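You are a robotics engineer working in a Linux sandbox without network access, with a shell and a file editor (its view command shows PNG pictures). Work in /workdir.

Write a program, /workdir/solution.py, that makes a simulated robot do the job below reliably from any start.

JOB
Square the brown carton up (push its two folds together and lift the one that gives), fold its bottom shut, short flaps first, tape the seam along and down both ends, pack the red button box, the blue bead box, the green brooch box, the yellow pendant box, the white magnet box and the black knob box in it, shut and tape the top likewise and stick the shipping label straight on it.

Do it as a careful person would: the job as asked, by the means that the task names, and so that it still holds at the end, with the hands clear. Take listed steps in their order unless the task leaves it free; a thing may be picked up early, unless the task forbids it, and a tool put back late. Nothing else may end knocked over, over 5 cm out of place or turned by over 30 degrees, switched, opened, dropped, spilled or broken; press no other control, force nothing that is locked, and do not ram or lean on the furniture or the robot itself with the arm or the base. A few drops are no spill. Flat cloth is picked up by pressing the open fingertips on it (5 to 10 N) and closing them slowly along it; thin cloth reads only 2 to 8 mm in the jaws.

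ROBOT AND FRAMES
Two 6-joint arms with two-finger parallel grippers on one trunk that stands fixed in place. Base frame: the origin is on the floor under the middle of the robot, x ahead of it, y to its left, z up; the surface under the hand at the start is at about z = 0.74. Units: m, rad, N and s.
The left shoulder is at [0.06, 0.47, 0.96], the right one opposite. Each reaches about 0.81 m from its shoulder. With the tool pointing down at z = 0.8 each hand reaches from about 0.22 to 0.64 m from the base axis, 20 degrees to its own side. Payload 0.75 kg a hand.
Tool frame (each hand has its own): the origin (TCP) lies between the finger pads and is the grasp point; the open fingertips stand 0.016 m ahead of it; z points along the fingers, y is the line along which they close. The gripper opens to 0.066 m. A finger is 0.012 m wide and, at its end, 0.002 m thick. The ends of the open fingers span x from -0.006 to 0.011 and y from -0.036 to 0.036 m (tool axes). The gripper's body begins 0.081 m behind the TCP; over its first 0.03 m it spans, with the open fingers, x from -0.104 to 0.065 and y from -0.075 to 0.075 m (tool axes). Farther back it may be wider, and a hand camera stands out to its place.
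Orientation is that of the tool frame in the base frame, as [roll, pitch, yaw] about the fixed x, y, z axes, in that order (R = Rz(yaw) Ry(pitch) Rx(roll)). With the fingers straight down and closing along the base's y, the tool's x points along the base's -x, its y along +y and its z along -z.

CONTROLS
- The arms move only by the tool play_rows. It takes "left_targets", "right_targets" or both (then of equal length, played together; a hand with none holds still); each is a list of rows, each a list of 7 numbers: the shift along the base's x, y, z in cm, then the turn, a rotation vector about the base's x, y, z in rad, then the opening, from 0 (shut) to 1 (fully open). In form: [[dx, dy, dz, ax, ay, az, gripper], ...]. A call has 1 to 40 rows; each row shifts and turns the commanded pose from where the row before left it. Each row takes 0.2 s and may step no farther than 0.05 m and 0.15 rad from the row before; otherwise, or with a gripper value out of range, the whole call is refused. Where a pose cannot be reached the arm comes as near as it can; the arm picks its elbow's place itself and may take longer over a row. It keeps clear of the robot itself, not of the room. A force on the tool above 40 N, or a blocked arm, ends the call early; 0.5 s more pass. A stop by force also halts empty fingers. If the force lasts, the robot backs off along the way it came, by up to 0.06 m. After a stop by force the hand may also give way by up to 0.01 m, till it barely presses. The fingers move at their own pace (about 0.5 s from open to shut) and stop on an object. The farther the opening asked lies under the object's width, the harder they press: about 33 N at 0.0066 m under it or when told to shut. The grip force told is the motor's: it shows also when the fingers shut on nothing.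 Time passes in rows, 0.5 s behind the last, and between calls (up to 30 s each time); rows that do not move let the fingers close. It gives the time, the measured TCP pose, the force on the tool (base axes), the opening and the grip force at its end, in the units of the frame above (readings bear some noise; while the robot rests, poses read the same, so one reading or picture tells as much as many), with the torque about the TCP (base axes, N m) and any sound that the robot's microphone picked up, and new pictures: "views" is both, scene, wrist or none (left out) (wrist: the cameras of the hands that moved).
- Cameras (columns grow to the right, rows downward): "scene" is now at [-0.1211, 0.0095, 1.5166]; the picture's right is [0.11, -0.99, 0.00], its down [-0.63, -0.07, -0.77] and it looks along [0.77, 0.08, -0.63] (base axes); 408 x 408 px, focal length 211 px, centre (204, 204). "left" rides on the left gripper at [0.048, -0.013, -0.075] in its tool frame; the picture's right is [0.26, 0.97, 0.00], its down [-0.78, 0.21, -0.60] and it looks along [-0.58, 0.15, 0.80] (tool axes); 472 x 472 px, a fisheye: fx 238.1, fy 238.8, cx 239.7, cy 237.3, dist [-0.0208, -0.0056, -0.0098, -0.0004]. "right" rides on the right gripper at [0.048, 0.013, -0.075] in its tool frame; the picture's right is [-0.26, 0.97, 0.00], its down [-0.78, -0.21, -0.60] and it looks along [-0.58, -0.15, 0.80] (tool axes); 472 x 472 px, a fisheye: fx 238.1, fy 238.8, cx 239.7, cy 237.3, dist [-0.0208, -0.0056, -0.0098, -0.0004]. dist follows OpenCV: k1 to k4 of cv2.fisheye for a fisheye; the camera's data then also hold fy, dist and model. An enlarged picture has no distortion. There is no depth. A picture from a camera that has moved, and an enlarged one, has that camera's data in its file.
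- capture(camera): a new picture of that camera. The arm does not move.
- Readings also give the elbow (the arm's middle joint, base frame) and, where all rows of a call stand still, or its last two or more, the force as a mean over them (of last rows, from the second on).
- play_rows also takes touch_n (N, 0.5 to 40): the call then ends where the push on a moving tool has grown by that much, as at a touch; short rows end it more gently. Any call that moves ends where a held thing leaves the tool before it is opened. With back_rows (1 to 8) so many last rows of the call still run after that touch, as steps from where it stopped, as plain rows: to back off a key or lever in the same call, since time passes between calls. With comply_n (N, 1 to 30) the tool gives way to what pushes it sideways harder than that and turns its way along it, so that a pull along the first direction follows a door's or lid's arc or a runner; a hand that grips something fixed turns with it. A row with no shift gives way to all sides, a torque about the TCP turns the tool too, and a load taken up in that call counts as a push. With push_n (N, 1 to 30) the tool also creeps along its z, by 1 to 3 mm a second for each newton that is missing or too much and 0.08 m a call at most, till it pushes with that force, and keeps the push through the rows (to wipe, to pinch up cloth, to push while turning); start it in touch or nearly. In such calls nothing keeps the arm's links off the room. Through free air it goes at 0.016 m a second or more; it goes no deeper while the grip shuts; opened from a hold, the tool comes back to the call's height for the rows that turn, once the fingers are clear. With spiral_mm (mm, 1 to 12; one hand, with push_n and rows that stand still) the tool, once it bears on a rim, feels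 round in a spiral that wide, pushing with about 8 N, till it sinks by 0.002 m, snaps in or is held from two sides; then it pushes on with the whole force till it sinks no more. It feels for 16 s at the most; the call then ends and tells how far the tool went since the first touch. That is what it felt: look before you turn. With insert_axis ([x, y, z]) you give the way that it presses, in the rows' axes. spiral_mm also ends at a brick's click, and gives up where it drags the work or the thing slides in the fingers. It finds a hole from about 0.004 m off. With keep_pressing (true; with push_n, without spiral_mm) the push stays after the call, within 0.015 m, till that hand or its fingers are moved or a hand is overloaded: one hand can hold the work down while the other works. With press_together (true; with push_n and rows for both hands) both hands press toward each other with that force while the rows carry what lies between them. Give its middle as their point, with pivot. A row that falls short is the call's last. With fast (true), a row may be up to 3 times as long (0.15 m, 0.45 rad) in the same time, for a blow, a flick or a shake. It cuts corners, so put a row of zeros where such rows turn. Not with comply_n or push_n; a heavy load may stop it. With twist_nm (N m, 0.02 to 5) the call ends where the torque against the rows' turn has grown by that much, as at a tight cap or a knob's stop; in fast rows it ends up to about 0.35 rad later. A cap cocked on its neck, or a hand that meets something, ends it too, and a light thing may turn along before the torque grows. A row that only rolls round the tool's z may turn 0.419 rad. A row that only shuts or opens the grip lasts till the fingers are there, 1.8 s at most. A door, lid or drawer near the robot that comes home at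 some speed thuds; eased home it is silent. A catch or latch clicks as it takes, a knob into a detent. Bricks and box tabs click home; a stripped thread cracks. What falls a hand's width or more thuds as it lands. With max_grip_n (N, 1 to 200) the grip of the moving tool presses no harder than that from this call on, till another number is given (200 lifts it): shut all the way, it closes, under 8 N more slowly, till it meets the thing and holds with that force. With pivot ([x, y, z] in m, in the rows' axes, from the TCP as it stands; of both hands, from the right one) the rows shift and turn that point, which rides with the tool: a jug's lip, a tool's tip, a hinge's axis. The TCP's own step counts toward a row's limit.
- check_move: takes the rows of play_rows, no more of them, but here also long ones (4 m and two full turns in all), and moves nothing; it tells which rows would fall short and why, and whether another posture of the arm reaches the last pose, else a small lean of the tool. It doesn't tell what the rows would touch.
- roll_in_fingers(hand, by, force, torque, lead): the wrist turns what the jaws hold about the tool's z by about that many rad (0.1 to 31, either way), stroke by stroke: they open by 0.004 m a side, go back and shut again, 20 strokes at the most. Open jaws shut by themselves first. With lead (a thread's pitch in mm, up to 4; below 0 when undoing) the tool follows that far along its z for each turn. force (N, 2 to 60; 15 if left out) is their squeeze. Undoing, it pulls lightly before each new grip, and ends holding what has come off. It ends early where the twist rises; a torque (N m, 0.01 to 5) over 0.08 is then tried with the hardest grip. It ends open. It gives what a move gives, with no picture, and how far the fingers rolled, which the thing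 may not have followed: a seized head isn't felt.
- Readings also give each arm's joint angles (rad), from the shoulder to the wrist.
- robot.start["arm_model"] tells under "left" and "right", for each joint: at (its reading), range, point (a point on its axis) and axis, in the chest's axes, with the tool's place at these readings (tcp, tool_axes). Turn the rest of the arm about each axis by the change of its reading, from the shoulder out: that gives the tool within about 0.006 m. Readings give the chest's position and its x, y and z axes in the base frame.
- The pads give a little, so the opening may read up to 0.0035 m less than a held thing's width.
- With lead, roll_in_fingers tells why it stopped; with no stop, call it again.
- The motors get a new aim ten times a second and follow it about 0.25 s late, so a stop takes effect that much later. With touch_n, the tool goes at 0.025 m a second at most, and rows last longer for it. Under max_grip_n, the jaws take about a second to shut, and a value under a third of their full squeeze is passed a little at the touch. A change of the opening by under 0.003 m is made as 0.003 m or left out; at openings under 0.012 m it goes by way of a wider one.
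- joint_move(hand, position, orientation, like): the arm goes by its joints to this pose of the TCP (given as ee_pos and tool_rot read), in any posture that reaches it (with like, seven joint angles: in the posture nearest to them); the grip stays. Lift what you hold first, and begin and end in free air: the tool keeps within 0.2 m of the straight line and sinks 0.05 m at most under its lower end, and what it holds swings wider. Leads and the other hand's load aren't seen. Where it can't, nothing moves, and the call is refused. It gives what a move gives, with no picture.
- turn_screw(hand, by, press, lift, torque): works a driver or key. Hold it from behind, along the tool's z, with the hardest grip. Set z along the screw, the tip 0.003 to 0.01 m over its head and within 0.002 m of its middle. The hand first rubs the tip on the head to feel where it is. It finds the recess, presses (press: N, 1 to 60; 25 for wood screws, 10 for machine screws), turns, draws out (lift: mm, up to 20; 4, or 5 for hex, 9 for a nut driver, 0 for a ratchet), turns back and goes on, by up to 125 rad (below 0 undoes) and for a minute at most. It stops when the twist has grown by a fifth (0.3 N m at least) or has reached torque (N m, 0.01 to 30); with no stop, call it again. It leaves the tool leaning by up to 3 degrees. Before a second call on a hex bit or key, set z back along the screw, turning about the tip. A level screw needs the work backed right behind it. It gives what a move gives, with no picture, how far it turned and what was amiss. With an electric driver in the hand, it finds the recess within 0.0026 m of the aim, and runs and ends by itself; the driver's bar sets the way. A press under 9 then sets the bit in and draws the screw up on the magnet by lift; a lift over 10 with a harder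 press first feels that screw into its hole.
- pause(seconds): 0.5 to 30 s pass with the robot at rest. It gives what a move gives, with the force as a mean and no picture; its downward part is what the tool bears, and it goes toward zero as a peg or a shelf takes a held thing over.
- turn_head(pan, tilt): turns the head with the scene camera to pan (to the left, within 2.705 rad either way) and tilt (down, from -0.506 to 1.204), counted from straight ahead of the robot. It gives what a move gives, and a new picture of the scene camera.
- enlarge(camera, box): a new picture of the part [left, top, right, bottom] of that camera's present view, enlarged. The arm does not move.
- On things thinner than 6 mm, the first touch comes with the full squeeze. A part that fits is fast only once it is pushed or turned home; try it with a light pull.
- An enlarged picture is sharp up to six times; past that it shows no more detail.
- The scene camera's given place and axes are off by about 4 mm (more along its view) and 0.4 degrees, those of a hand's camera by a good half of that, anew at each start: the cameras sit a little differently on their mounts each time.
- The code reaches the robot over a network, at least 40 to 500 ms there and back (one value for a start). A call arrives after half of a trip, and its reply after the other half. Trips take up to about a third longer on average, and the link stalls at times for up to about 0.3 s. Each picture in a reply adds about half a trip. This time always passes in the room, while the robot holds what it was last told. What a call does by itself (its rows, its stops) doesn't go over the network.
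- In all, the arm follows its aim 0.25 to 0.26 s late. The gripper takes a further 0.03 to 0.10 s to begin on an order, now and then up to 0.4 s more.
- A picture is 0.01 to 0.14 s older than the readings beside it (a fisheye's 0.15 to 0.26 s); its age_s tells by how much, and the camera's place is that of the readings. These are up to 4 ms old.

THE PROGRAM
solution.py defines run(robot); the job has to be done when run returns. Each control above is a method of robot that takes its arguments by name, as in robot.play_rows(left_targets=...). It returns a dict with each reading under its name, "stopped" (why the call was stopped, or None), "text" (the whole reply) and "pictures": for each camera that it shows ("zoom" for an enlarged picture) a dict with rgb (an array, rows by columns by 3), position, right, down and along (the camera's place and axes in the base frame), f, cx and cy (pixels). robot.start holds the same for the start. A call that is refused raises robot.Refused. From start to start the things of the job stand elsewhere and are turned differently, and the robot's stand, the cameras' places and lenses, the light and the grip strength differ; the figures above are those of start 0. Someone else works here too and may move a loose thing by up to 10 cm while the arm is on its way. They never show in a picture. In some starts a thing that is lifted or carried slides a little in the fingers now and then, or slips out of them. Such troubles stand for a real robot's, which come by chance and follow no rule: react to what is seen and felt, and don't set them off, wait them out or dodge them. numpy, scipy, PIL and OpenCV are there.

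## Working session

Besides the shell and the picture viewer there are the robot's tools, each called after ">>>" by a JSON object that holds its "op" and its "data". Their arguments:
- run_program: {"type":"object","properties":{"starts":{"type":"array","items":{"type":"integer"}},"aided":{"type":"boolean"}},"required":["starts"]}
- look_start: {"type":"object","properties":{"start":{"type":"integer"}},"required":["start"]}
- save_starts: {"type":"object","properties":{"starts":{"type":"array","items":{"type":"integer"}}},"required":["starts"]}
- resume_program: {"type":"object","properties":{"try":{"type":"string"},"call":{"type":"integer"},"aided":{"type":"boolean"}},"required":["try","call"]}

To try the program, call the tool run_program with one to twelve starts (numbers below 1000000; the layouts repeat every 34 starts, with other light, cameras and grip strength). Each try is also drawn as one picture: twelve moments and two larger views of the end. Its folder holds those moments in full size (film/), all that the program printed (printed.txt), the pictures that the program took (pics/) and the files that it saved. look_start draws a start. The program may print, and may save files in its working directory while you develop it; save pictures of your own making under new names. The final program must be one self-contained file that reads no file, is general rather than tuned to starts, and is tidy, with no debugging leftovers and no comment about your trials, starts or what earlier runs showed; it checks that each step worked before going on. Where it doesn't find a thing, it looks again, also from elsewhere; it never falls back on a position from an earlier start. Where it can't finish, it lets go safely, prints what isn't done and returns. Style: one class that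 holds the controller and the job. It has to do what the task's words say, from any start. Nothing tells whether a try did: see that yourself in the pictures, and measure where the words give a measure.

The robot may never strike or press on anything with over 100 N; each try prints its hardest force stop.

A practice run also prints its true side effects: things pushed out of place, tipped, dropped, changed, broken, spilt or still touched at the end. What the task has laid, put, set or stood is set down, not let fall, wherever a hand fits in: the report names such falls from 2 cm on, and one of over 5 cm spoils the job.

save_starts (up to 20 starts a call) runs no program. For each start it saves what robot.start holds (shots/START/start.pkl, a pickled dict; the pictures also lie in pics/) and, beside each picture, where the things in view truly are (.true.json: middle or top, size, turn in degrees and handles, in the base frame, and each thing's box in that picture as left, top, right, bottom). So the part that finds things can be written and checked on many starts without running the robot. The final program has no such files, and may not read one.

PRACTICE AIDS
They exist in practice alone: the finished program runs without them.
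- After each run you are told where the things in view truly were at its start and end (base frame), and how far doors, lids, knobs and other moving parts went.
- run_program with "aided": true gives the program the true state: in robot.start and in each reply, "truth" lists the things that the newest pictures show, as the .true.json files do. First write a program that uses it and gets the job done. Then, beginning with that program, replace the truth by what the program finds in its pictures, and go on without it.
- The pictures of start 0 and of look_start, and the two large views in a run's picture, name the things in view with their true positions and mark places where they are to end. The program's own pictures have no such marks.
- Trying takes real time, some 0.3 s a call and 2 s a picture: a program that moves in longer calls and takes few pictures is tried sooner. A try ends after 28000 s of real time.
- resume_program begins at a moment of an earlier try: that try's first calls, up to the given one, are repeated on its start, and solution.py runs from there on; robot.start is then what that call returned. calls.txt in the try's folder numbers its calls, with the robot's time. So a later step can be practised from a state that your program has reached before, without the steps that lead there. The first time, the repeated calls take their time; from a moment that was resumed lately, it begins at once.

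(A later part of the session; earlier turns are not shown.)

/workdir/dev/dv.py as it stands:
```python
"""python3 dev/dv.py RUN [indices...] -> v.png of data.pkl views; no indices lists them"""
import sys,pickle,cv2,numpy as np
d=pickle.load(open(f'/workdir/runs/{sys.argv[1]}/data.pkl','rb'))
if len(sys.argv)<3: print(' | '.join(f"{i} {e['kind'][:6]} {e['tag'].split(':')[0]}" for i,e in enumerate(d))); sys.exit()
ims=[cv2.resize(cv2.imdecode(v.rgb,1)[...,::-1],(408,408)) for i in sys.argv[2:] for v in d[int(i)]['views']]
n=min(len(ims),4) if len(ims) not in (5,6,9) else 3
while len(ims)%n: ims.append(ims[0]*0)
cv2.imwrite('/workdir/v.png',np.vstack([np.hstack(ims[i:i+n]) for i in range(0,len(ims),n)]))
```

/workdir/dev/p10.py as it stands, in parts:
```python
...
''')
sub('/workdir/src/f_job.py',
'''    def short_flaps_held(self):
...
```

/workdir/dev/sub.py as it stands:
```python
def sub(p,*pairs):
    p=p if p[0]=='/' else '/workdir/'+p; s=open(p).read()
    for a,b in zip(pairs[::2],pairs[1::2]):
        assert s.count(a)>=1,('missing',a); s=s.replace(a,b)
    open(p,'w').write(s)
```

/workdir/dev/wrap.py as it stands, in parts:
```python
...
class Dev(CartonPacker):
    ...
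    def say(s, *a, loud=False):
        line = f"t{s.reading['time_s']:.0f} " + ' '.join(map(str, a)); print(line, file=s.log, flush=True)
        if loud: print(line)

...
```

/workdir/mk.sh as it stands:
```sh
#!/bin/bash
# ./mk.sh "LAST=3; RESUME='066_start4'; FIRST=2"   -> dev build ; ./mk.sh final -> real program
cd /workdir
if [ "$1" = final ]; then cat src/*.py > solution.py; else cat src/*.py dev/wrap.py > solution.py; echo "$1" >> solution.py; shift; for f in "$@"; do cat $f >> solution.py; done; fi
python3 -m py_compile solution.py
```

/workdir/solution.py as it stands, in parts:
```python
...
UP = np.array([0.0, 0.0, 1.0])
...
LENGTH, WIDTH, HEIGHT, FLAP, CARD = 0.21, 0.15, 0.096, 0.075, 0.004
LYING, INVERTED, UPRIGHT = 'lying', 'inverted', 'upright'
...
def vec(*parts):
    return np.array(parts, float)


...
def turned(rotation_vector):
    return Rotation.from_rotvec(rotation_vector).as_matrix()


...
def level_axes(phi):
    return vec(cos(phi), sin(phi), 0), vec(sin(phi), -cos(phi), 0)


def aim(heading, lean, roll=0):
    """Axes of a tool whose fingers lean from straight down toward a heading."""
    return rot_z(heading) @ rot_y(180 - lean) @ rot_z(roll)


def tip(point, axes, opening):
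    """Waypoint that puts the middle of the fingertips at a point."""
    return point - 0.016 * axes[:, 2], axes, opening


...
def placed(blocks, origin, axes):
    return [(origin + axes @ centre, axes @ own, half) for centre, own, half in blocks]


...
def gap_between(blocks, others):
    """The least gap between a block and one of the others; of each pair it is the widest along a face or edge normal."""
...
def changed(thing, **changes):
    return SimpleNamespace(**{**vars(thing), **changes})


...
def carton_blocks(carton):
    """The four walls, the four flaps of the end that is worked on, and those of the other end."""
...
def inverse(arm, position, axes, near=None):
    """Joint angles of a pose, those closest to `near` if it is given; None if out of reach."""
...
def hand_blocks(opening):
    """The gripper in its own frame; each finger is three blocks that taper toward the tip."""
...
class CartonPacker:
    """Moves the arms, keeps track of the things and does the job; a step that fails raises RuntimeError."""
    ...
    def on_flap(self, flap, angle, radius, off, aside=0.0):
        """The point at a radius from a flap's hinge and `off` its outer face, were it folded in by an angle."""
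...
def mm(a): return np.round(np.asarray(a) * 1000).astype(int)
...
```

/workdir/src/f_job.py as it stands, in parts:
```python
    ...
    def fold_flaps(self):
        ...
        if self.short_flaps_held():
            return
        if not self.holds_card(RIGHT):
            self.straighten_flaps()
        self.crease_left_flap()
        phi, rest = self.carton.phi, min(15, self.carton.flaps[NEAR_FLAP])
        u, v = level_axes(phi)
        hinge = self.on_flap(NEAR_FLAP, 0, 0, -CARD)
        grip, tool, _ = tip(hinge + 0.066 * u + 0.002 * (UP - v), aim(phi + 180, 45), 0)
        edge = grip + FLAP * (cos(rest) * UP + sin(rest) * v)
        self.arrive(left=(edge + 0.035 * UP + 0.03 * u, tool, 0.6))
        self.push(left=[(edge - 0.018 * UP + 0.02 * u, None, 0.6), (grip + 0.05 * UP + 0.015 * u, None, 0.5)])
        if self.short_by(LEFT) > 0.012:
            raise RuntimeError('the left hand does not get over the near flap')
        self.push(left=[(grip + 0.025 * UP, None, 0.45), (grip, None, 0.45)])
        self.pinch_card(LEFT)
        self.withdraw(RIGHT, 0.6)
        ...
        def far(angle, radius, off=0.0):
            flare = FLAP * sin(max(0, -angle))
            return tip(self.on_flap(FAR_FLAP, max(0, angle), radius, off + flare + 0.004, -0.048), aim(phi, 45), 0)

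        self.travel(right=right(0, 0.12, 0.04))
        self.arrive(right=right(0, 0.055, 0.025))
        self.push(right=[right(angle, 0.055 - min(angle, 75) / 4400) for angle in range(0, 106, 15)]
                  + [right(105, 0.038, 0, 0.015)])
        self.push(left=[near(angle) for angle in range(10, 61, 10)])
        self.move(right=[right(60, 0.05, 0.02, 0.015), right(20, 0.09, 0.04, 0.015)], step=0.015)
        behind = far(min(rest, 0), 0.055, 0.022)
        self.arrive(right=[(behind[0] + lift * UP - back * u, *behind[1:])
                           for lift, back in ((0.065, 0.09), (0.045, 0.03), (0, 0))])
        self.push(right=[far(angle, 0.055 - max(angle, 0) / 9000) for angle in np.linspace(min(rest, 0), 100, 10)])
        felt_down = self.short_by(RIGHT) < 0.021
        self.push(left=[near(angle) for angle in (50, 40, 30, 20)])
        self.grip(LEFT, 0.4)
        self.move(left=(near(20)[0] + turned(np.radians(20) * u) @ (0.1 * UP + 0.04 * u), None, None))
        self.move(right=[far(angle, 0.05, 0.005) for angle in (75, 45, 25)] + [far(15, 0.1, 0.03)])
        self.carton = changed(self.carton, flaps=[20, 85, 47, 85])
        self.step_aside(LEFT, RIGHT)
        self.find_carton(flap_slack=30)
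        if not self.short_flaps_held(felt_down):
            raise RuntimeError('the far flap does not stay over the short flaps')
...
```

```bash
cd /workdir; for r in runs/091_*; do echo $r $(grep -E "fold_flaps:13(59|64)" $r/log.txt | cut -d' ' -f1 | tr '\n' ' ') : $(ls $r/film | sed 's/.*_//; s/s.png//' | tr '\n' ' '); done; grep -h "fold_flaps:1347" runs/090*/log.txt | sed 's/  */ /g' | cut -d']' -f2,3 | tr '\n' ' '; grep -E "fold_flaps:1360" runs/091_start{136,155,47}/log.txt | sed 's/  */ /g'
```

```text
runs/091_start110 t238 t246 t350 t359 : 0 17 35 64 101 133 161 198 238 308 366 439
runs/091_start136 t241 t250 : 0 12 30 49 94 123 137 171 203 243 288 344
runs/091_start137 t211 t220 t324 t332 t747 t755 : 0 18 52 95 139 181 267 334 416 518 714 832
runs/091_start139 t270 t280 : 0 21 44 67 112 146 179 233 276 327 387 460
runs/091_start141 t368 t377 t487 t496 t598 t608 t717 t725 t1164 t1174 : 0 38 99 140 214 316 450 655 901 1053 1237 1426
runs/091_start143 t258 t266 t377 t387 t564 t573 t1235 t1243 : 0 38 99 157 231 333 546 753 978 1143 1343 1529
runs/091_start145 t280 t288 : 0 19 45 70 108 152 183 228 267 315 394 481
runs/091_start148 t227 t236 : 0 15 35 54 96 127 142 182 216 257 302 339
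runs/091_start152 t212 t221 t322 t330 t430 t438 t532 t541 t945 t954 : 0 29 86 121 182 264 371 511 699 818 956 1089
runs/091_start153 t222 t232 t341 t350 t807 t817 t907 t916 : 0 30 56 132 173 249 333 467 577 793 930 1083
runs/091_start155 t220 t229 : 0 13 30 47 87 116 152 181 220 258 307 378
runs/091_start47 t312 t322 : 0 12 38 57 105 139 182 217 278 330 409 479
 e[2 0 0] F[-6 2 2  e[ 1 -2 -2] F[-7 0 3  e[1 0 0] F[-7 5 2  e[ 4 -1 -1] F[-5 2 3  e[ 2 -1 0] F[-6 6 3  e[ 2 0 -1] F[-4 0 2  e[ 1 -1 2] F[-5 2 2  e[1 0 0] F[-4 0 2  e[ 0 -1 3] F[-7 5 2  e[ 3 -1 2] F[-6 3 2  e[ 4 -1 0] F[-4 0 2  e[ 2 -1 3] F[-5 4 2  e[ 1 -1 0] F[-6 2 3  e[1 0 2] F[-7 5 2  e[ 3 -1 1] F[-5 0 1  e[ 3 -1 3] F[-6 3 4  e[ 2 -1 2] F[-4 4 3  e[2 1 0] F[-4 3 4 runs/091_start136/log.txt:t243 fold_flaps:1360/move r[ 402 -105 1019] e[ 0 -1 -1] F[ 4 3 -2] w26.3
runs/091_start155/log.txt:t222 fold_flaps:1360/move r[ 404 -130 1022] e[1 2 2] F[ 0 0 -4] w26.6
runs/091_start47/log.txt:t315 fold_flaps:1360/move r[ 409 -145 1020] e[-1 -1 0] F[ 0 1 -5] w26.7
```

```bash
cd /workdir; python3 - <<'EOF'
import cv2,glob,numpy as np
ims=[]
for f in ('091_start155/film/*_220s.png','091_start136/film/*_243s.png','091_start139/film/*_276s.png','091_start153/film/*_333s.png'):
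    im=cv2.imread(glob.glob('runs/'+f)[0]); n=len(im); print(im.shape)
    ims.append(cv2.resize(im[int(.36*n):int(.62*n),int(.37*n):int(.63*n)],(500,500),interpolation=cv2.INTER_CUBIC))
cv2.imwrite('v.png',np.hstack(ims[:3]))
EOF
```

```text
(400, 640, 3)
(400, 640, 3)
(400, 640, 3)
(400, 640, 3)
```

View /workdir/v.png

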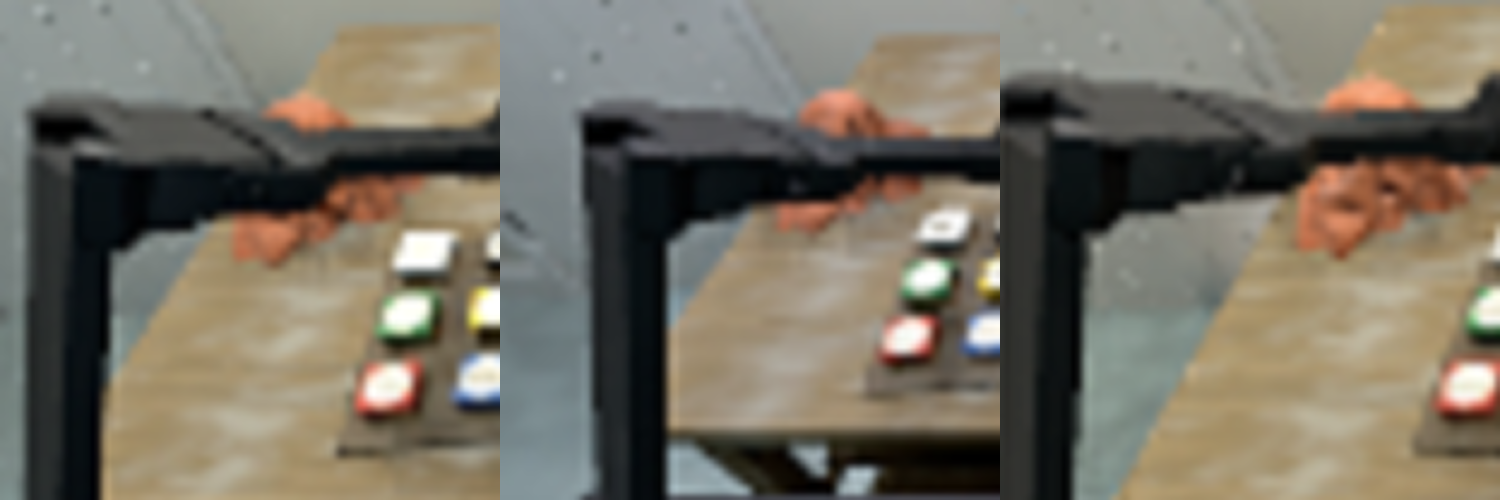

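```bash
cd /workdir; python3 - <<'EOF'
import cv2,glob,numpy as np
ims=[]
for f in ('091_start155/film/*_220s.png','091_start136/film/*_243s.png','091_start139/film/*_276s.png'):
    im=cv2.imread(glob.glob('runs/'+f)[0])
    ims.append(cv2.resize(im[140:240,270:370],(400,400),interpolation=cv2.INTER_CUBIC))
cv2.imwrite('v.png',np.hstack(ims))
from solution import *
s=SimpleNamespace(carton=SimpleNamespace(stance=INVERTED,centre=vec(.39,0,0),phi=90,theta=90,flaps=[0]*4))
u,v=level_axes(90); hinge=CartonPacker.on_flap(s,0,0,0,-CARD)
for lean,al in ((45,.066),(35,.066),(30,.06)):
  grip,tool,_=tip(hinge+al*u+.002*(UP-v),aim(270,lean),0)
  for a in (0,40,50,60):
    sw=turned(np.radians(a)*u); hb=placed(hand_blocks(.05),hinge+sw@(grip-hinge),sw@tool)
    cb=carton_blocks(changed(s.carton,flaps=[a,90,0,90]))
    print(lean,a,'wall',[mm(gap_between([b],[cb[1]])).item() for b in hb],'near',[mm(gap_between([b],[cb[4]])).item() for b in hb[:3]],'far',mm(gap_between(hb,[cb[6]])))
EOF
```

```text
45 0 wall [62, 57, 125, 97, 87, 21, 12, 17, 21, 12, 17] near [14, 45, 50] far 72
45 40 wall [15, 38, 80, 77, 61, 18, 3, 3, 20, 12, 16] near [16, 45, 53] far 34
45 50 wall [2, 38, 62, 66, 48, 18, 0, -2, 18, 12, 15] near [16, 45, 53] far 14
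45 60 wall [2, 38, 42, 51, 33, 18, -3, -8, 18, 10, 14] near [16, 45, 54] far -15
35 0 wall [68, 63, 129, 105, 93, 25, 16, 24, 25, 16, 24] near [11, 36, 54] far 72
35 40 wall [13, 39, 83, 77, 61, 20, 9, 6, 24, 16, 21] near [13, 36, 56] far 18
35 50 wall [-4, 29, 67, 65, 47, 20, 6, 0, 23, 15, 19] near [13, 36, 57] far 14
35 60 wall [-14, 29, 53, 49, 31, 20, 2, -6, 20, 14, 16] near [13, 36, 57] far -15
30 0 wall [68, 63, 129, 111, 93, 32, 23, 28, 32, 23, 28] near [7, 25, 54] far 72
30 40 wall [11, 38, 88, 77, 59, 27, 16, 7, 31, 23, 24] near [9, 25, 56] far 15
30 50 wall [-7, 27, 78, 62, 45, 27, 13, 0, 29, 22, 21] near [9, 25, 57] far 10
30 60 wall [-25, 18, 64, 46, 28, 27, 8, -6, 27, 20, 17] near [10, 25, 57] far -15
```

View /workdir/v.png

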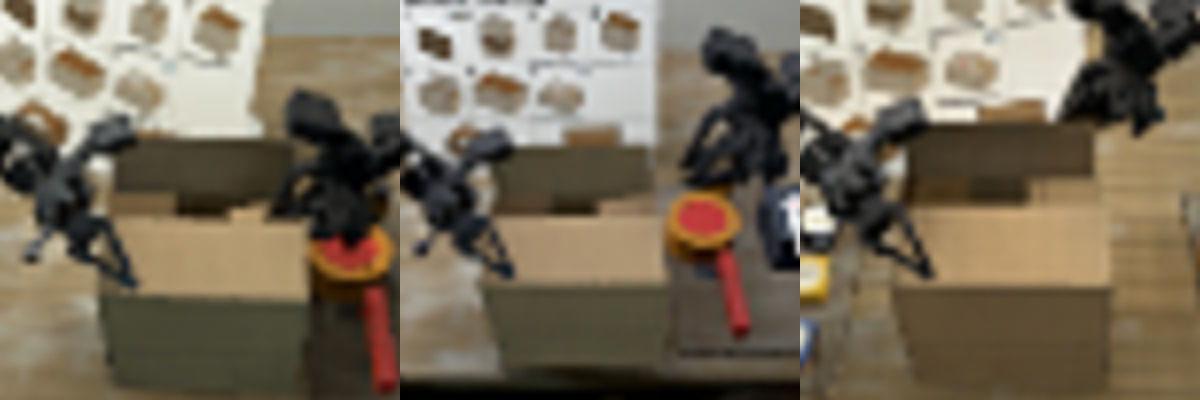

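```bash
cd /workdir; python3 - <<'EOF'
from solution import *
s=SimpleNamespace(carton=SimpleNamespace(stance=INVERTED,centre=vec(.39,0,0),phi=90,theta=90,flaps=[0]*4))
u,v=level_axes(90); hinge=CartonPacker.on_flap(s,0,0,0,-CARD)
for lean,al in ((45,.066),(50,.066),(45,.072),(50,.072),(55,.074)):
  grip,tool,_=tip(hinge+al*u+.002*(UP-v),aim(270,lean),0)
  for a in (40,44,47,50,60):
    sw=turned(np.radians(a)*u); hb=placed(hand_blocks(.05),hinge+sw@(grip-hinge),sw@tool)
    cb=carton_blocks(changed(s.carton,flaps=[a,90,0,90]))
    print(lean,al,a,'wall',[mm(gap_between([b],[cb[1]])).item() for b in (hb[0],hb[6],hb[7])],'housing-far',[mm(gap_between([hb[2]],[carton_blocks(changed(s.carton,flaps=[a,90,f,90]))[6]])).item() for f in (0,15,30,45,60,75,90)],'rest',min(mm(gap_between(hb[:2]+hb[3:],[carton_blocks(changed(s.carton,flaps=[a,90,f,90]))[6]])).item() for f in (0,15,30,45,60,75,90)), mm(hb[2][0]-vec(.39,0,.912)))
EOF
grep -A3 "fold_flaps:1347" runs/090_start110/log.txt | head -0; grep -E "^ *1[2-4][0-9] " runs/090_start110/calls.txt | cut -c1-60 | head -3; grep "== 4" runs/090_start110/log.txt runs/091_start110/log.txt runs/091_start136/log.txt
```

```text
45 0.066 40 wall [15, 3, 3] housing-far [41, 28, 20, 20, 42, 62, 78] rest 9 [ 29  95 124]
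45 0.066 44 wall [8, 2, 1] housing-far [30, 19, 11, 18, 39, 57, 71] rest 9 [ 37  95 117]
45 0.066 47 wall [3, 1, -1] housing-far [22, 11, 5, 16, 36, 52, 66] rest 9 [ 43  95 111]
45 0.066 50 wall [2, 0, -2] housing-far [14, 4, -2, 14, 32, 48, 60] rest 8 [ 49  95 105]
45 0.066 60 wall [2, -3, -8] housing-far [-15, -22, 0, 6, 19, 31, 40] rest -1 [65 95 82]
50 0.066 40 wall [16, 1, 1] housing-far [41, 28, 20, 18, 39, 59, 76] rest 16 [ 27 109 122]
50 0.066 44 wall [10, 0, 0] housing-far [30, 19, 12, 14, 35, 54, 69] rest 15 [ 35 109 115]
50 0.066 47 wall [9, -1, -2] housing-far [22, 11, 5, 13, 33, 50, 64] rest 14 [ 41 109 109]
50 0.066 50 wall [9, -2, -3] housing-far [14, 4, -1, 12, 29, 45, 58] rest 11 [ 46 109 103]
50 0.066 60 wall [9, -5, -8] housing-far [-15, -15, 0, 7, 17, 28, 38] rest 6 [ 62 109  80]
45 0.072 40 wall [18, 0, 6] housing-far [41, 28, 20, 20, 42, 62, 78] rest 15 [ 29 101 124]
45 0.072 44 wall [12, -1, 4] housing-far [30, 19, 11, 18, 39, 57, 71] rest 15 [ 37 101 117]
45 0.072 47 wall [8, -2, 3] housing-far [22, 11, 5, 16, 36, 52, 66] rest 11 [ 43 101 111]
45 0.072 50 wall [8, -3, 1] housing-far [14, 4, -2, 14, 32, 48, 60] rest 10 [ 49 101 105]
45 0.072 60 wall [8, -6, -5] housing-far [-15, -18, 0, 6, 19, 31, 40] rest 4 [ 65 101  82]
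50 0.072 40 wall [20, -3, 5] housing-far [41, 28, 22, 20, 39, 59, 76] rest 21 [ 27 115 122]
50 0.072 44 wall [15, -4, 4] housing-far [30, 19, 14, 18, 35, 54, 69] rest 17 [ 35 115 115]
50 0.072 47 wall [15, -4, 2] housing-far [22, 11, 7, 17, 33, 50, 64] rest 15 [ 41 115 109]
50 0.072 50 wall [15, -5, 1] housing-far [14, 4, 4, 16, 29, 45, 58] rest 13 [ 46 115 103]
50 0.072 60 wall [15, -7, -5] housing-far [-15, -10, 3, 11, 20, 29, 39] rest 10 [ 62 115  80]
55 0.074 40 wall [24, -6, 6] housing-far [41, 28, 26, 27, 40, 56, 73] rest 22 [ 24 130 118]
55 0.074 44 wall [23, -7, 5] housing-far [30, 19, 18, 26, 38, 51, 66] rest 22 [ 32 130 111]
55 0.074 47 wall [23, -7, 3] housing-far [22, 12, 13, 25, 36, 48, 61] rest 20 [ 37 130 106]
55 0.074 50 wall [23, -8, 2] housing-far [14, 5, 13, 24, 34, 45, 57] rest 18 [ 43 130 100]
55 0.074 60 wall [23, -10, -4] housing-far [-6, 0, 12, 19, 27, 35, 43] rest 14 [ 58 130  78]
120 207.6 s play_rows
121 210.3 s play_rows
122 210.4 s enlarge
runs/090_start110/log.txt:t274 == 4 fold_flaps real 556
runs/091_start110/log.txt:t204 == 4 fold_flaps real 470
runs/091_start136/log.txt:t208 == 4 fold_flaps real 484
```

```bash
cd /workdir; python3 - <<'EOF'
from solution import *
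arm=SimpleNamespace(side=1,shoulder=vec(.06,.47,.96))
for st,c in ((INVERTED,vec(.39,-.01,0)),(UPRIGHT,vec(.365,.05,0))):
 s=SimpleNamespace(carton=SimpleNamespace(stance=st,centre=c,phi=90,theta=90,flaps=[0]*4))
 u,v=level_axes(90); hinge=CartonPacker.on_flap(s,0,0,0,-CARD)
 for roll in (0,180):
  grip,tool,_=tip(hinge+.066*u+.002*(UP-v),aim(270,45,roll),0)
  for a,up in ((0,.11),(0,0),(20,.1),(20,0),(50,0)):
    sw=turned(np.radians(a)*u); p,R=hinge+sw@(grip-hinge+up*(UP+.35*u)),sw@tool; hb=placed(hand_blocks(.05),p,R)
    cb=carton_blocks(changed(s.carton,flaps=[a,90,0,90]))
    print(st,roll,a,up,inverse(arm,p,R).round(2),[min(mm(gap_between([b],[carton_blocks(changed(s.carton,flaps=[a,90,f,90]))[6]])).item() for f in (0,15,30,45,60,75,90)) for b in hb[:5]],[mm(gap_between([b],cb[:5])).item() for b in hb[:5]])
 print(inverse(arm,*tip(CartonPacker.on_flap(s,1,0,.12,.04,.05),aim(295,45),0)[:2]).round(2))
print(inverse(arm,vec(.38,.29,1.02),aim(-60,20)).round(2))
EOF
```

```text
inverted 0 0 0.11 [ 0.72 -0.03  1.89  0.77  0.87 -1.24] [119, 125, 160, 154, 144] [119, 114, 160, 154, 144]
inverted 0 0 0 [ 0.8   0.21  1.98  1.05  0.6  -1.57] [35, 61, 96, 92, 77] [14, 45, 50, 49, 39]
inverted 0 20 0.1 [ 0.58  0.22  1.65  0.89  1.19 -1.16] [84, 97, 126, 133, 120] [110, 105, 151, 145, 135]
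inverted 0 20 0 [ 0.7   0.33  1.83  1.05  0.93 -1.36] [9, 47, 59, 66, 49] [15, 45, 51, 50, 40]
inverted 0 50 0 [ 0.61  0.56  1.62  1.15  1.34 -1.1 ] [9, 49, -2, 12, 25] [2, 38, 53, 51, 41]
inverted 180 0 0.11 [ 0.72 -0.03  1.89  0.77  0.87  1.9 ] [119, 125, 137, 154, 144] [119, 118, 137, 154, 144]
inverted 180 0 0 [0.8  0.21 1.98 1.05 0.6  1.57] [35, 69, 87, 92, 77] [14, 9, 80, 53, 39]
inverted 180 20 0.1 [0.58 0.22 1.65 0.89 1.19 1.98] [84, 92, 122, 133, 120] [110, 109, 128, 145, 135]
inverted 180 20 0 [0.7  0.33 1.83 1.05 0.93 1.78] [9, 43, 87, 66, 49] [15, 10, 80, 53, 40]
inverted 180 50 0 [0.61 0.56 1.62 1.15 1.34 2.04] [9, -1, 87, 53, 25] [2, 11, 80, 53, 41]
[ 0.55  0.07  1.75  0.63  0.73 -0.93]
upright 0 0 0.11 [ 0.62 -0.1   2.24  0.99  0.76 -1.62] [119, 125, 160, 154, 144] [119, 114, 160, 154, 144]
upright 0 0 0 [ 0.72  0.24  2.27  1.5   0.56 -2.17] [35, 61, 96, 92, 77] [14, 45, 50, 49, 39]
upright 0 20 0.1 [ 0.48  0.17  1.99  0.99  1.09 -1.48] [84, 97, 126, 133, 120] [110, 105, 151, 145, 135]
upright 0 20 0 [ 0.62  0.36  2.11  1.24  0.86 -1.76] [9, 47, 59, 66, 49] [15, 45, 51, 50, 40]
upright 0 50 0 [ 0.52  0.59  1.88  1.17  1.28 -1.41] [9, 49, -2, 12, 25] [2, 38, 53, 51, 41]
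upright 180 0 0.11 [ 0.62 -0.1   2.24  0.99  0.76  1.52] [119, 125, 137, 154, 144] [119, 118, 137, 154, 144]
upright 180 0 0 [0.72 0.24 2.27 1.5  0.56 0.97] [35, 69, 87, 92, 77] [14, 9, 80, 53, 39]
upright 180 20 0.1 [0.48 0.17 1.99 0.99 1.09 1.66] [84, 92, 122, 133, 120] [110, 109, 128, 145, 135]
upright 180 20 0 [0.62 0.36 2.11 1.24 0.86 1.38] [9, 43, 87, 66, 49] [15, 10, 80, 53, 40]
upright 180 50 0 [0.52 0.59 1.88 1.17 1.28 1.73] [9, -1, 87, 53, 25] [2, 11, 80, 53, 41]
[ 0.43  0.01  2.1   0.94  0.6  -1.38]
[ 0.4  -0.14  1.91  0.23  1.11 -0.72]
```

```bash
cd /workdir/dev; python3 - <<'EOF'
from sub import sub
sub('src/f_job.py',"for angle in range(10, 61, 10)])","for angle in np.linspace(10, NEAR_LEAN, 5)])",
"for angle in (50, 40, 30, 20)])","for angle in (38, 30, 20)])",
"tip(hinge + 0.066 * u + 0.002 * (UP - v), aim(phi + 180, 45), 0)","tip(hinge + 0.068 * u + 0.002 * (UP - v), aim(phi + 180, 47), 0)")
EOF
cat > x4.py <<'EOF'
class Lean(Own):
    def survey(s):
        global NEAR_LEAN
        super().survey(); NEAR_LEAN = 38 if s.gun.centre[1] > -0.28 else 44; s.say('LEAN', NEAR_LEAN, loud=True)
EOF
cd ..; ./mk.sh "CLASS='Lean'; LAST=6; TRIES=2" dev/x4.py
```

```text
(no output)
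```

>>> {"op": "run_program", "data": {"starts": [110,47,136,155], "aided": true}}

```text
start 110: the program ran to its end; ended at 289 s after 151 calls; force stops 0; side effects: none; picture: runs/092_start110/film.png
truly, at the start (base frame, m): red button box middle [0.402, 0.35, 0.769], turned -89.0 degrees; brown carton inside top [0.449, 0.055, 0.818], turned -116.0 degrees; blue bead box middle [0.399, 0.256, 0.769], turned -96.0 degrees; green brooch box middle [0.492, 0.347, 0.769], turned -91.0 degrees; yellow pendant box middle [0.489, 0.253, 0.769], turned -89.0 degrees; white magnet box middle [0.581, 0.345, 0.769], turned -96.0 degrees; black knob box middle [0.579, 0.251, 0.769], turned -91.0 degrees; shipping label middle [0.5, -0.457, 0.827], turned -90.0 degrees; brown carton back bottom flap middle [0.343, -0.06, 0.751], turned to 0.0 degrees (shut 90.0, open 0.0); brown carton back wall middle [0.42, -0.098, 0.751], turned to 178.0 degrees (shut 90.0, open 0.0); brown carton front bottom flap middle [0.41, 0.075, 0.742], turned to 0.0 degrees (shut 90.0, open 0.0); brown carton back top flap middle [0.498, -0.136, 0.751], turned to 0.0 degrees (shut 90.0, open 0.0); brown carton left bottom flap middle [0.426, 0.1, 0.748], turned to 0.0 degrees (shut 90.0, open 0.0); brown carton left wall middle [0.5, 0.063, 0.748], turned to 2.0 degrees (shut 90.0, open 0.0); brown carton front top flap middle [0.564, -0.002, 0.742], turned to 0.0 degrees (shut 90.0, open 0.0); brown carton left top flap middle [0.574, 0.027, 0.748], turned to 0.0 degrees (shut 90.0, open 0.0)
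truly, at the end (base frame, m): brown carton middle [0.377, -0.061, 0.864], turned -26.0 degrees; red button box middle [0.402, 0.35, 0.769], turned -89.0 degrees; blue bead box middle [0.399, 0.256, 0.769], turned -96.0 degrees; green brooch box middle [0.492, 0.347, 0.769], turned -91.0 degrees; yellow pendant box middle [0.489, 0.253, 0.769], turned -89.0 degrees; white magnet box middle [0.581, 0.345, 0.769], turned -96.0 degrees; black knob box middle [0.579, 0.251, 0.769], turned -91.0 degrees; shipping label middle [0.5, -0.457, 0.827], turned -90.0 degrees; brown carton front bottom flap middle [0.389, -0.036, 0.938], turned to 47.6 degrees (shut 90.0, open 0.0); brown carton back bottom flap middle [0.434, 0.049, 0.936], turned to 51.5 degrees (shut 90.0, open 0.0); brown carton back wall middle [0.447, 0.075, 0.864], turned to 91.3 degrees (shut 90.0, open 0.0); brown carton right bottom flap middle [0.474, -0.023, 0.91], turned to 88.0 degrees (shut 90.0, open 0.0); brown carton left bottom flap middle [0.35, 0.037, 0.91], turned to 87.8 degrees (shut 90.0, open 0.0); brown carton left wall middle [0.316, 0.054, 0.864], turned to 88.7 degrees (shut 90.0, open 0.0); red tape gun middle [0.504, -0.31, 0.781], turned 0.0 degrees; brown carton right wall middle [0.508, -0.04, 0.864], turned to 88.7 degrees (shut 90.0, open 0.0)
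truly, parts that move: brown carton back bottom flap turns from 90 (shut) to 0 (open) degrees: 0 at the start, -1.6 to 90.3 on the way, 51.5 at the end; brown carton back wall turns from 90 (shut) to 0 (open) degrees: 178 at the start, 45 to 178 on the way, 91.3 at the end; brown carton front bottom flap turns from 90 (shut) to 0 (open) degrees: 0 at the start, -1.5 to 90.3 on the way, 47.6 at the end; brown carton back top flap turns from 90 (shut) to 0 (open) degrees: 0 at the start, -0.6 to 0.1 on the way, 0.1 at the end; brown carton left bottom flap turns from 90 (shut) to 0 (open) degrees: 0 at the start, 0 to 108.2 on the way, 87.8 at the end; brown carton left wall turns from 90 (shut) to 0 (open) degrees: 2 at the start, 2 to 135 on the way, 88.7 at the end; brown carton front top flap turns from 90 (shut) to 0 (open) degrees: 0 at the start, -0.4 to 2.3 on the way, 1.2 at the end; brown carton left top flap turns from 90 (shut) to 0 (open) degrees: 0 at the start, 0 to 0 on the way, 0 at the end
t64 LEAN 44
t289 END inv [412   7] phi154 th89 f[48 88 52 88] tilt[1 0 1] age0 real 336

start 47: the program ran to its end; ended at 366 s after 171 calls; force stops 0; side effects: none; picture: runs/092_start47/film.png
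truly, at the start (base frame, m): brown carton middle [0.387, 0.061, 0.742], turned -72.0 degrees; red button box middle [0.388, 0.477, 0.769], turned -176.0 degrees; brown carton inside top [0.347, 0.048, 0.818], turned -72.0 degrees; blue bead box middle [0.294, 0.475, 0.769], turned 177.0 degrees; green brooch box middle [0.389, 0.387, 0.769], turned -178.0 degrees; yellow pendant box middle [0.295, 0.385, 0.769], turned -176.0 degrees; white magnet box middle [0.391, 0.297, 0.769], turned 177.0 degrees; black knob box middle [0.297, 0.295, 0.769], turned -178.0 degrees; shipping label middle [0.396, -0.475, 0.827], turned -94.0 degrees; brown carton front bottom flap middle [0.305, 0.035, 0.742], turned to 0.0 degrees (shut 90.0, open 0.0); brown carton left bottom flap middle [0.299, 0.065, 0.748], turned to 0.0 degrees (shut 90.0, open 0.0); brown carton left wall middle [0.378, 0.09, 0.748], turned to 2.0 degrees (shut 90.0, open 0.0); brown carton back bottom flap middle [0.35, -0.108, 0.751], turned to 0.0 degrees (shut 90.0, open 0.0); brown carton back wall middle [0.432, -0.082, 0.751], turned to 178.0 degrees (shut 90.0, open 0.0); brown carton front top flap middle [0.469, 0.087, 0.742], turned to 0.0 degrees (shut 90.0, open 0.0); brown carton left top flap middle [0.457, 0.115, 0.748], turned to 0.0 degrees (shut 90.0, open 0.0)
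truly, at the end (base frame, m): brown carton middle [0.369, -0.067, 0.864], turned -25.0 degrees; red button box middle [0.388, 0.477, 0.769], turned -176.0 degrees; blue bead box middle [0.294, 0.475, 0.769], turned 177.0 degrees; green brooch box middle [0.389, 0.387, 0.769], turned -178.0 degrees; yellow pendant box middle [0.295, 0.385, 0.769], turned -176.0 degrees; white magnet box middle [0.391, 0.297, 0.769], turned 177.0 degrees; black knob box middle [0.297, 0.295, 0.769], turned -178.0 degrees; shipping label middle [0.396, -0.475, 0.827], turned -94.0 degrees; brown carton front bottom flap middle [0.381, -0.042, 0.939], turned to 46.0 degrees (shut 90.0, open 0.0); red tape gun middle [0.409, -0.329, 0.781], turned -4.0 degrees; brown carton back bottom flap middle [0.424, 0.045, 0.937], turned to 50.2 degrees (shut 90.0, open 0.0); brown carton right bottom flap middle [0.465, -0.027, 0.91], turned to 87.8 degrees (shut 90.0, open 0.0); brown carton back wall middle [0.437, 0.071, 0.864], turned to 91.1 degrees (shut 90.0, open 0.0); brown carton left bottom flap middle [0.34, 0.031, 0.91], turned to 87.5 degrees (shut 90.0, open 0.0); brown carton right wall middle [0.5, -0.043, 0.864], turned to 88.9 degrees (shut 90.0, open 0.0); order board middle [0.342, 0.386, 0.746], turned -179.0 degrees
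truly, parts that move: brown carton front bottom flap turns from 90 (shut) to 0 (open) degrees: 0 at the start, 0 to 87.7 on the way, 46 at the end; brown carton left bottom flap turns from 90 (shut) to 0 (open) degrees: 0 at the start, -2 to 109 on the way, 87.5 at the end; brown carton left wall turns from 90 (shut) to 0 (open) degrees: 2 at the start, 2 to 135 on the way, 88.9 at the end; brown carton back bottom flap turns from 90 (shut) to 0 (open) degrees: 0 at the start, -3.8 to 90.2 on the way, 50.2 at the end; brown carton back wall turns from 90 (shut) to 0 (open) degrees: 178 at the start, 45 to 178 on the way, 91.1 at the end; brown carton front top flap turns from 90 (shut) to 0 (open) degrees: 0 at the start, -1 to 5.1 on the way, 5.1 at the end; brown carton left top flap turns from 90 (shut) to 0 (open) degrees: 0 at the start, -1 to 0 on the way, -1 at the end; brown carton back top flap turns from 90 (shut) to 0 (open) degrees: 0 at the start, 0 to 1 on the way, 1 at the end
t68 LEAN 44
t218 RETRY the left hand missed the flap ['fold_flaps:1341', 'pinch_card:1282']
t366 END inv [403   2] phi155 th89 f[46 88 50 88] tilt[1 0 1] age0 real 422

start 136: the program ran to its end; ended at 270 s after 131 calls; force stops 0; side effects: none; picture: runs/092_start136/film.png
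truly, at the start (base frame, m): red button box middle [0.393, 0.475, 0.769], turned -82.0 degrees; brown carton inside top [0.462, 0.195, 0.818], turned -105.0 degrees; blue bead box middle [0.402, 0.381, 0.769], turned -89.0 degrees; green brooch box middle [0.483, 0.483, 0.769], turned -84.0 degrees; yellow pendant box middle [0.491, 0.389, 0.769], turned -82.0 degrees; white magnet box middle [0.572, 0.491, 0.769], turned -89.0 degrees; black knob box middle [0.581, 0.398, 0.769], turned -84.0 degrees; shipping label middle [0.493, -0.32, 0.827], turned -87.0 degrees; brown carton back bottom flap middle [0.381, 0.062, 0.751], turned to 0.0 degrees (shut 90.0, open 0.0); brown carton back wall middle [0.464, 0.039, 0.751], turned to 178.0 degrees (shut 90.0, open 0.0); brown carton back top flap middle [0.547, 0.017, 0.751], turned to 0.0 degrees (shut 90.0, open 0.0); brown carton front bottom flap middle [0.419, 0.207, 0.742], turned to 0.0 degrees (shut 90.0, open 0.0); brown carton left bottom flap middle [0.431, 0.235, 0.748], turned to 0.0 degrees (shut 90.0, open 0.0); red tape gun middle [0.49, -0.172, 0.781], turned 3.0 degrees; brown carton left wall middle [0.511, 0.213, 0.748], turned to 2.0 degrees (shut 90.0, open 0.0); brown carton front top flap middle [0.586, 0.162, 0.742], turned to 0.0 degrees (shut 90.0, open 0.0)
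truly, at the end (base frame, m): brown carton middle [0.362, -0.034, 0.864], turned -32.0 degrees; red button box middle [0.393, 0.475, 0.769], turned -82.0 degrees; blue bead box middle [0.402, 0.381, 0.769], turned -89.0 degrees; green brooch box middle [0.483, 0.483, 0.769], turned -84.0 degrees; yellow pendant box middle [0.491, 0.389, 0.769], turned -82.0 degrees; white magnet box middle [0.572, 0.491, 0.769], turned -89.0 degrees; black knob box middle [0.581, 0.398, 0.769], turned -84.0 degrees; shipping label middle [0.493, -0.32, 0.827], turned -87.0 degrees; brown carton back bottom flap middle [0.428, 0.073, 0.938], turned to 47.4 degrees (shut 90.0, open 0.0); brown carton left bottom flap middle [0.344, 0.068, 0.91], turned to 86.7 degrees (shut 90.0, open 0.0); brown carton back wall middle [0.442, 0.097, 0.864], turned to 90.1 degrees (shut 90.0, open 0.0); brown carton front bottom flap middle [0.377, -0.01, 0.938], turned to 47.4 degrees (shut 90.0, open 0.0); brown carton left wall middle [0.311, 0.088, 0.864], turned to 89.9 degrees (shut 90.0, open 0.0); label feeder middle [0.519, -0.318, 0.789], turned -87.0 degrees; brown carton right bottom flap middle [0.461, -0.004, 0.91], turned to 86.7 degrees (shut 90.0, open 0.0); red tape gun middle [0.49, -0.172, 0.781], turned 3.0 degrees
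truly, parts that move: brown carton back bottom flap turns from 90 (shut) to 0 (open) degrees: 0 at the start, -1.6 to 90.3 on the way, 47.4 at the end; brown carton back wall turns from 90 (shut) to 0 (open) degrees: 178 at the start, 45 to 178 on the way, 90.1 at the end; brown carton back top flap turns from 90 (shut) to 0 (open) degrees: 0 at the start, 0 to 0.3 on the way, 0.3 at the end; brown carton front bottom flap turns from 90 (shut) to 0 (open) degrees: 0 at the start, 0 to 90.3 on the way, 47.4 at the end; brown carton left bottom flap turns from 90 (shut) to 0 (open) degrees: 0 at the start, 0 to 107.1 on the way, 86.7 at the end; brown carton left wall turns from 90 (shut) to 0 (open) degrees: 2 at the start, 2 to 135 on the way, 89.9 at the end; brown carton front top flap turns from 90 (shut) to 0 (open) degrees: 0 at the start, 0 to 0.4 on the way, 0.4 at the end; brown carton left top flap turns from 90 (shut) to 0 (open) degrees: 0 at the start, 0 to 0 on the way, 0 at the end
t64 LEAN 38
t270 END inv [402  32] phi148 th90 f[47 87 47 87] tilt[1 1 1] age0 real 323

start 155: the program ran to its end; ended at 256 s after 131 calls; force stops 0; side effects: none; picture: runs/092_start155/film.png
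truly, at the start (base frame, m): brown carton middle [0.439, 0.149, 0.742], turned -77.0 degrees; red button box middle [0.351, 0.43, 0.769], turned -81.0 degrees; brown carton inside top [0.398, 0.14, 0.818], turned -77.0 degrees; blue bead box middle [0.361, 0.337, 0.769], turned -88.0 degrees; green brooch box middle [0.44, 0.441, 0.769], turned -83.0 degrees; yellow pendant box middle [0.451, 0.347, 0.769], turned -81.0 degrees; white magnet box middle [0.53, 0.451, 0.769], turned -88.0 degrees; black knob box middle [0.54, 0.357, 0.769], turned -83.0 degrees; shipping label middle [0.428, -0.343, 0.827], turned -91.0 degrees; brown carton front bottom flap middle [0.355, 0.13, 0.742], turned to 0.0 degrees (shut 90.0, open 0.0); brown carton left bottom flap middle [0.352, 0.16, 0.748], turned to 0.0 degrees (shut 90.0, open 0.0); brown carton back bottom flap middle [0.388, -0.016, 0.751], turned to 0.0 degrees (shut 90.0, open 0.0); brown carton left wall middle [0.432, 0.179, 0.748], turned to 2.0 degrees (shut 90.0, open 0.0); brown carton back wall middle [0.472, 0.003, 0.751], turned to 178.0 degrees (shut 90.0, open 0.0); order board middle [0.446, 0.394, 0.746], turned -84.0 degrees; brown carton left top flap middle [0.512, 0.197, 0.748], turned to 0.0 degrees (shut 90.0, open 0.0)
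truly, at the end (base frame, m): brown carton middle [0.362, -0.055, 0.864], turned -24.0 degrees; red button box middle [0.351, 0.431, 0.769], turned -81.0 degrees; blue bead box middle [0.361, 0.337, 0.769], turned -88.0 degrees; green brooch box middle [0.44, 0.441, 0.769], turned -83.0 degrees; yellow pendant box middle [0.451, 0.347, 0.769], turned -81.0 degrees; white magnet box middle [0.53, 0.451, 0.769], turned -88.0 degrees; black knob box middle [0.54, 0.357, 0.769], turned -83.0 degrees; shipping label middle [0.428, -0.343, 0.827], turned -91.0 degrees; brown carton front bottom flap middle [0.374, -0.029, 0.938], turned to 47.8 degrees (shut 90.0, open 0.0); brown carton back bottom flap middle [0.417, 0.057, 0.937], turned to 49.6 degrees (shut 90.0, open 0.0); red tape gun middle [0.435, -0.195, 0.781], turned -1.0 degrees; label feeder middle [0.454, -0.343, 0.789], turned -91.0 degrees; brown carton back wall middle [0.429, 0.084, 0.864], turned to 91.2 degrees (shut 90.0, open 0.0); brown carton left bottom flap middle [0.333, 0.042, 0.91], turned to 87.7 degrees (shut 90.0, open 0.0); brown carton right bottom flap middle [0.458, -0.013, 0.91], turned to 87.8 degrees (shut 90.0, open 0.0); tape board middle [0.434, -0.271, 0.746], turned -91.0 degrees
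truly, parts that move: brown carton front bottom flap turns from 90 (shut) to 0 (open) degrees: 0 at the start, -0.1 to 90.3 on the way, 47.8 at the end; brown carton left bottom flap turns from 90 (shut) to 0 (open) degrees: 0 at the start, 0 to 109.4 on the way, 87.7 at the end; brown carton back bottom flap turns from 90 (shut) to 0 (open) degrees: 0 at the start, -1.6 to 90.3 on the way, 49.6 at the end; brown carton left wall turns from 90 (shut) to 0 (open) degrees: 2 at the start, 2 to 135 on the way, 88.8 at the end; brown carton back wall turns from 90 (shut) to 0 (open) degrees: 178 at the start, 45 to 178 on the way, 91.2 at the end; brown carton left top flap turns from 90 (shut) to 0 (open) degrees: 0 at the start, 0 to 0 on the way, 0 at the end; brown carton front top flap turns from 90 (shut) to 0 (open) degrees: 0 at the start, 0 to 2.8 on the way, 1.8 at the end; brown carton right bottom flap turns from 90 (shut) to 0 (open) degrees: -0 at the start, -0 to 99.5 on the way, 87.8 at the end
t62 LEAN 38
t255 END inv [396  14] phi155 th89 f[48 88 50 88] tilt[1 1 1] age0 real 303
```

```bash
cd /workdir; for r in 136 155 47 110; do echo $r; grep -E "fold_flaps:13(40|59|64)|LOOK fold_f" runs/092_start$r/log.txt | sed 's/  */ /g; s/fold_flaps//' | cut -c1-150 | head -7; done; grep -B9 RETRY runs/092_start47/log.txt | sed 's/  */ /g' | cut -c1-160;  grep -B7 "RETRY the left hand m" runs/091_start143/log.txt | sed 's/  */ /g' | cut -c1-160; python3 dev/dv.py 092_start47 | grep -o "[0-9]* fail"
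```

```text
136
t207 :1340/push l[315 102 927] e[-1 -2 2] F[ 2 -1 6] w29.9
t222 :1359/push l[327 105 924] e[3 1 1] F[-6 4 2] w3.2
t231 :1364/push r[429 -36 941] e[11 -1 18] F[ 5 0 12] w0.0
t240 LOOK :1372/find_carton inv [372 25] phi85 th88 f[17 80 40 89] q0.23 off [-19 1] err[3 0] 1 -3 inv tf[19 87 38 84] tilt[1 1 1]
155
t196 :1340/push l[314 84 926] e[ 0 -1 1] F[ 1 -1 6] w29.6
t209 :1359/push l[325 85 924] e[3 0 1] F[-6 3 2] w5.7
t217 :1364/push r[427 -56 941] e[10 -2 18] F[ 6 1 12] w0.0
t226 LOOK :1372/find_carton inv [385 3] phi84 th88 f[15 80 46 88] q0.24 off [-4 -2] err[7 1] 1 -3 inv tf[15 88 44 85] tilt[1 1 1]
47
t212 :1340/push l[359 -37 974] e[ 9 -5 49] F[ 2 5 32] w31.4
t287 :1340/push l[318 57 929] e[1 0 4] F[ 2 -1 6] w30.0
t303 :1359/push l[331 58 926] e[4 0 3] F[-6 5 3] w3.6
t311 :1364/push r[434 -78 940] e[ 9 0 17] F[ 6 0 12] w0.0
t320 LOOK :1372/find_carton inv [391 -21] phi85 th90 f[21 88 47 88] q0.30 off [-3 -1] err[0 3] 1 -1 inv tf[21 88 45 85] tilt[1 1 1]
110
t225 :1340/push l[319 71 929] e[ 0 -2 4] F[ 2 -1 6] w29.7
t240 :1359/push l[332 73 926] e[2 0 3] F[-6 3 3] w3.2
t249 :1364/push r[424 -66 935] e[ 2 2 12] F[ 2 1 10] w0.0
t258 LOOK :1372/find_carton inv [388 -12] phi85 th88 f[20 78 51 86] q0.23 off [-6 -5] err[ 4 -1] 1 -4 inv tf[20 88 49 86] tilt[1 1 1]
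t192 crease_left_flap:1306/travel l[ 438 139 1040] e[1 1 0] F[-5 3 -2] w0.0
t193 crease_left_flap:1307/arrive l[438 127 980] e[ 1 -1 -1] F[1 0 4] w0.0
t199 crease_left_flap:1308/push l[436 47 918] e[-1 -4 9] F[ 1 -2 11] w0.0
t202 crease_left_flap:1310/move l[ 435 106 1048] e[-2 0 4] F[ 0 -1 -6] w0.0
t202 LOOK crease_left_flap:1311/find_carton inv [ 425 -112] phi90 th90 f[ 1 78 22 -11] q0.16 off [ 32 -93] err[ 13 -42] 2 -39 inv tf[0 2 0 0] tilt[1 1 1]
t207 fold_flaps:1336/arrive l[ 353 -3 1034] e[ 1 -1 -1] F[-6 6 -1] w39.6
t210 fold_flaps:1337/push l[353 -17 982] e[2 0 7] F[-3 5 6] w33.7
t212 fold_flaps:1340/push l[359 -37 974] e[ 9 -5 49] F[ 2 5 32] w31.4
t218 pinch_card:1280/grip l[358 -37 974] e[ 8 -5 49] F[ 2 4 32] w25.4
t218 RETRY the left hand missed the flap ['fold_flaps:1341', 'pinch_card:1282']
t470 crease_left_flap:1310/move l[ 463 114 1045] e[4 0 2] F[ 0 0 -4] w0.0
t470 LOOK crease_left_flap:1311/find_carton inv [411 -2] phi88 th88 f[11 67 12 6] q0.16 off [-4 7] err[22 0] 0 -2 inv tf[ 5 64 6 61] tilt[ 6 1 17]
t475 fold_flaps:1336/arrive l[ 350 108 1035] e[-4 0 1] F[ 7 -5 0] w39.8
t476 fold_flaps:1336/arrive l[ 353 108 1032] e[-1 0 -2] F[-6 4 -2] w39.8
t479 fold_flaps:1337/push l[345 94 978] e[6 1 3] F[10 -4 0] w32.3
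t481 fold_flaps:1340/push l[344 78 934] e[ 5 -1 8] F[ 2 4 11] w29.2
t483 pinch_card:1280/grip l[343 78 930] e[5 0 4] F[1 2 7] w0.0
t483 RETRY the left hand missed the flap ['fold_flaps:1341', 'pinch_card:1282']
17 fail
```

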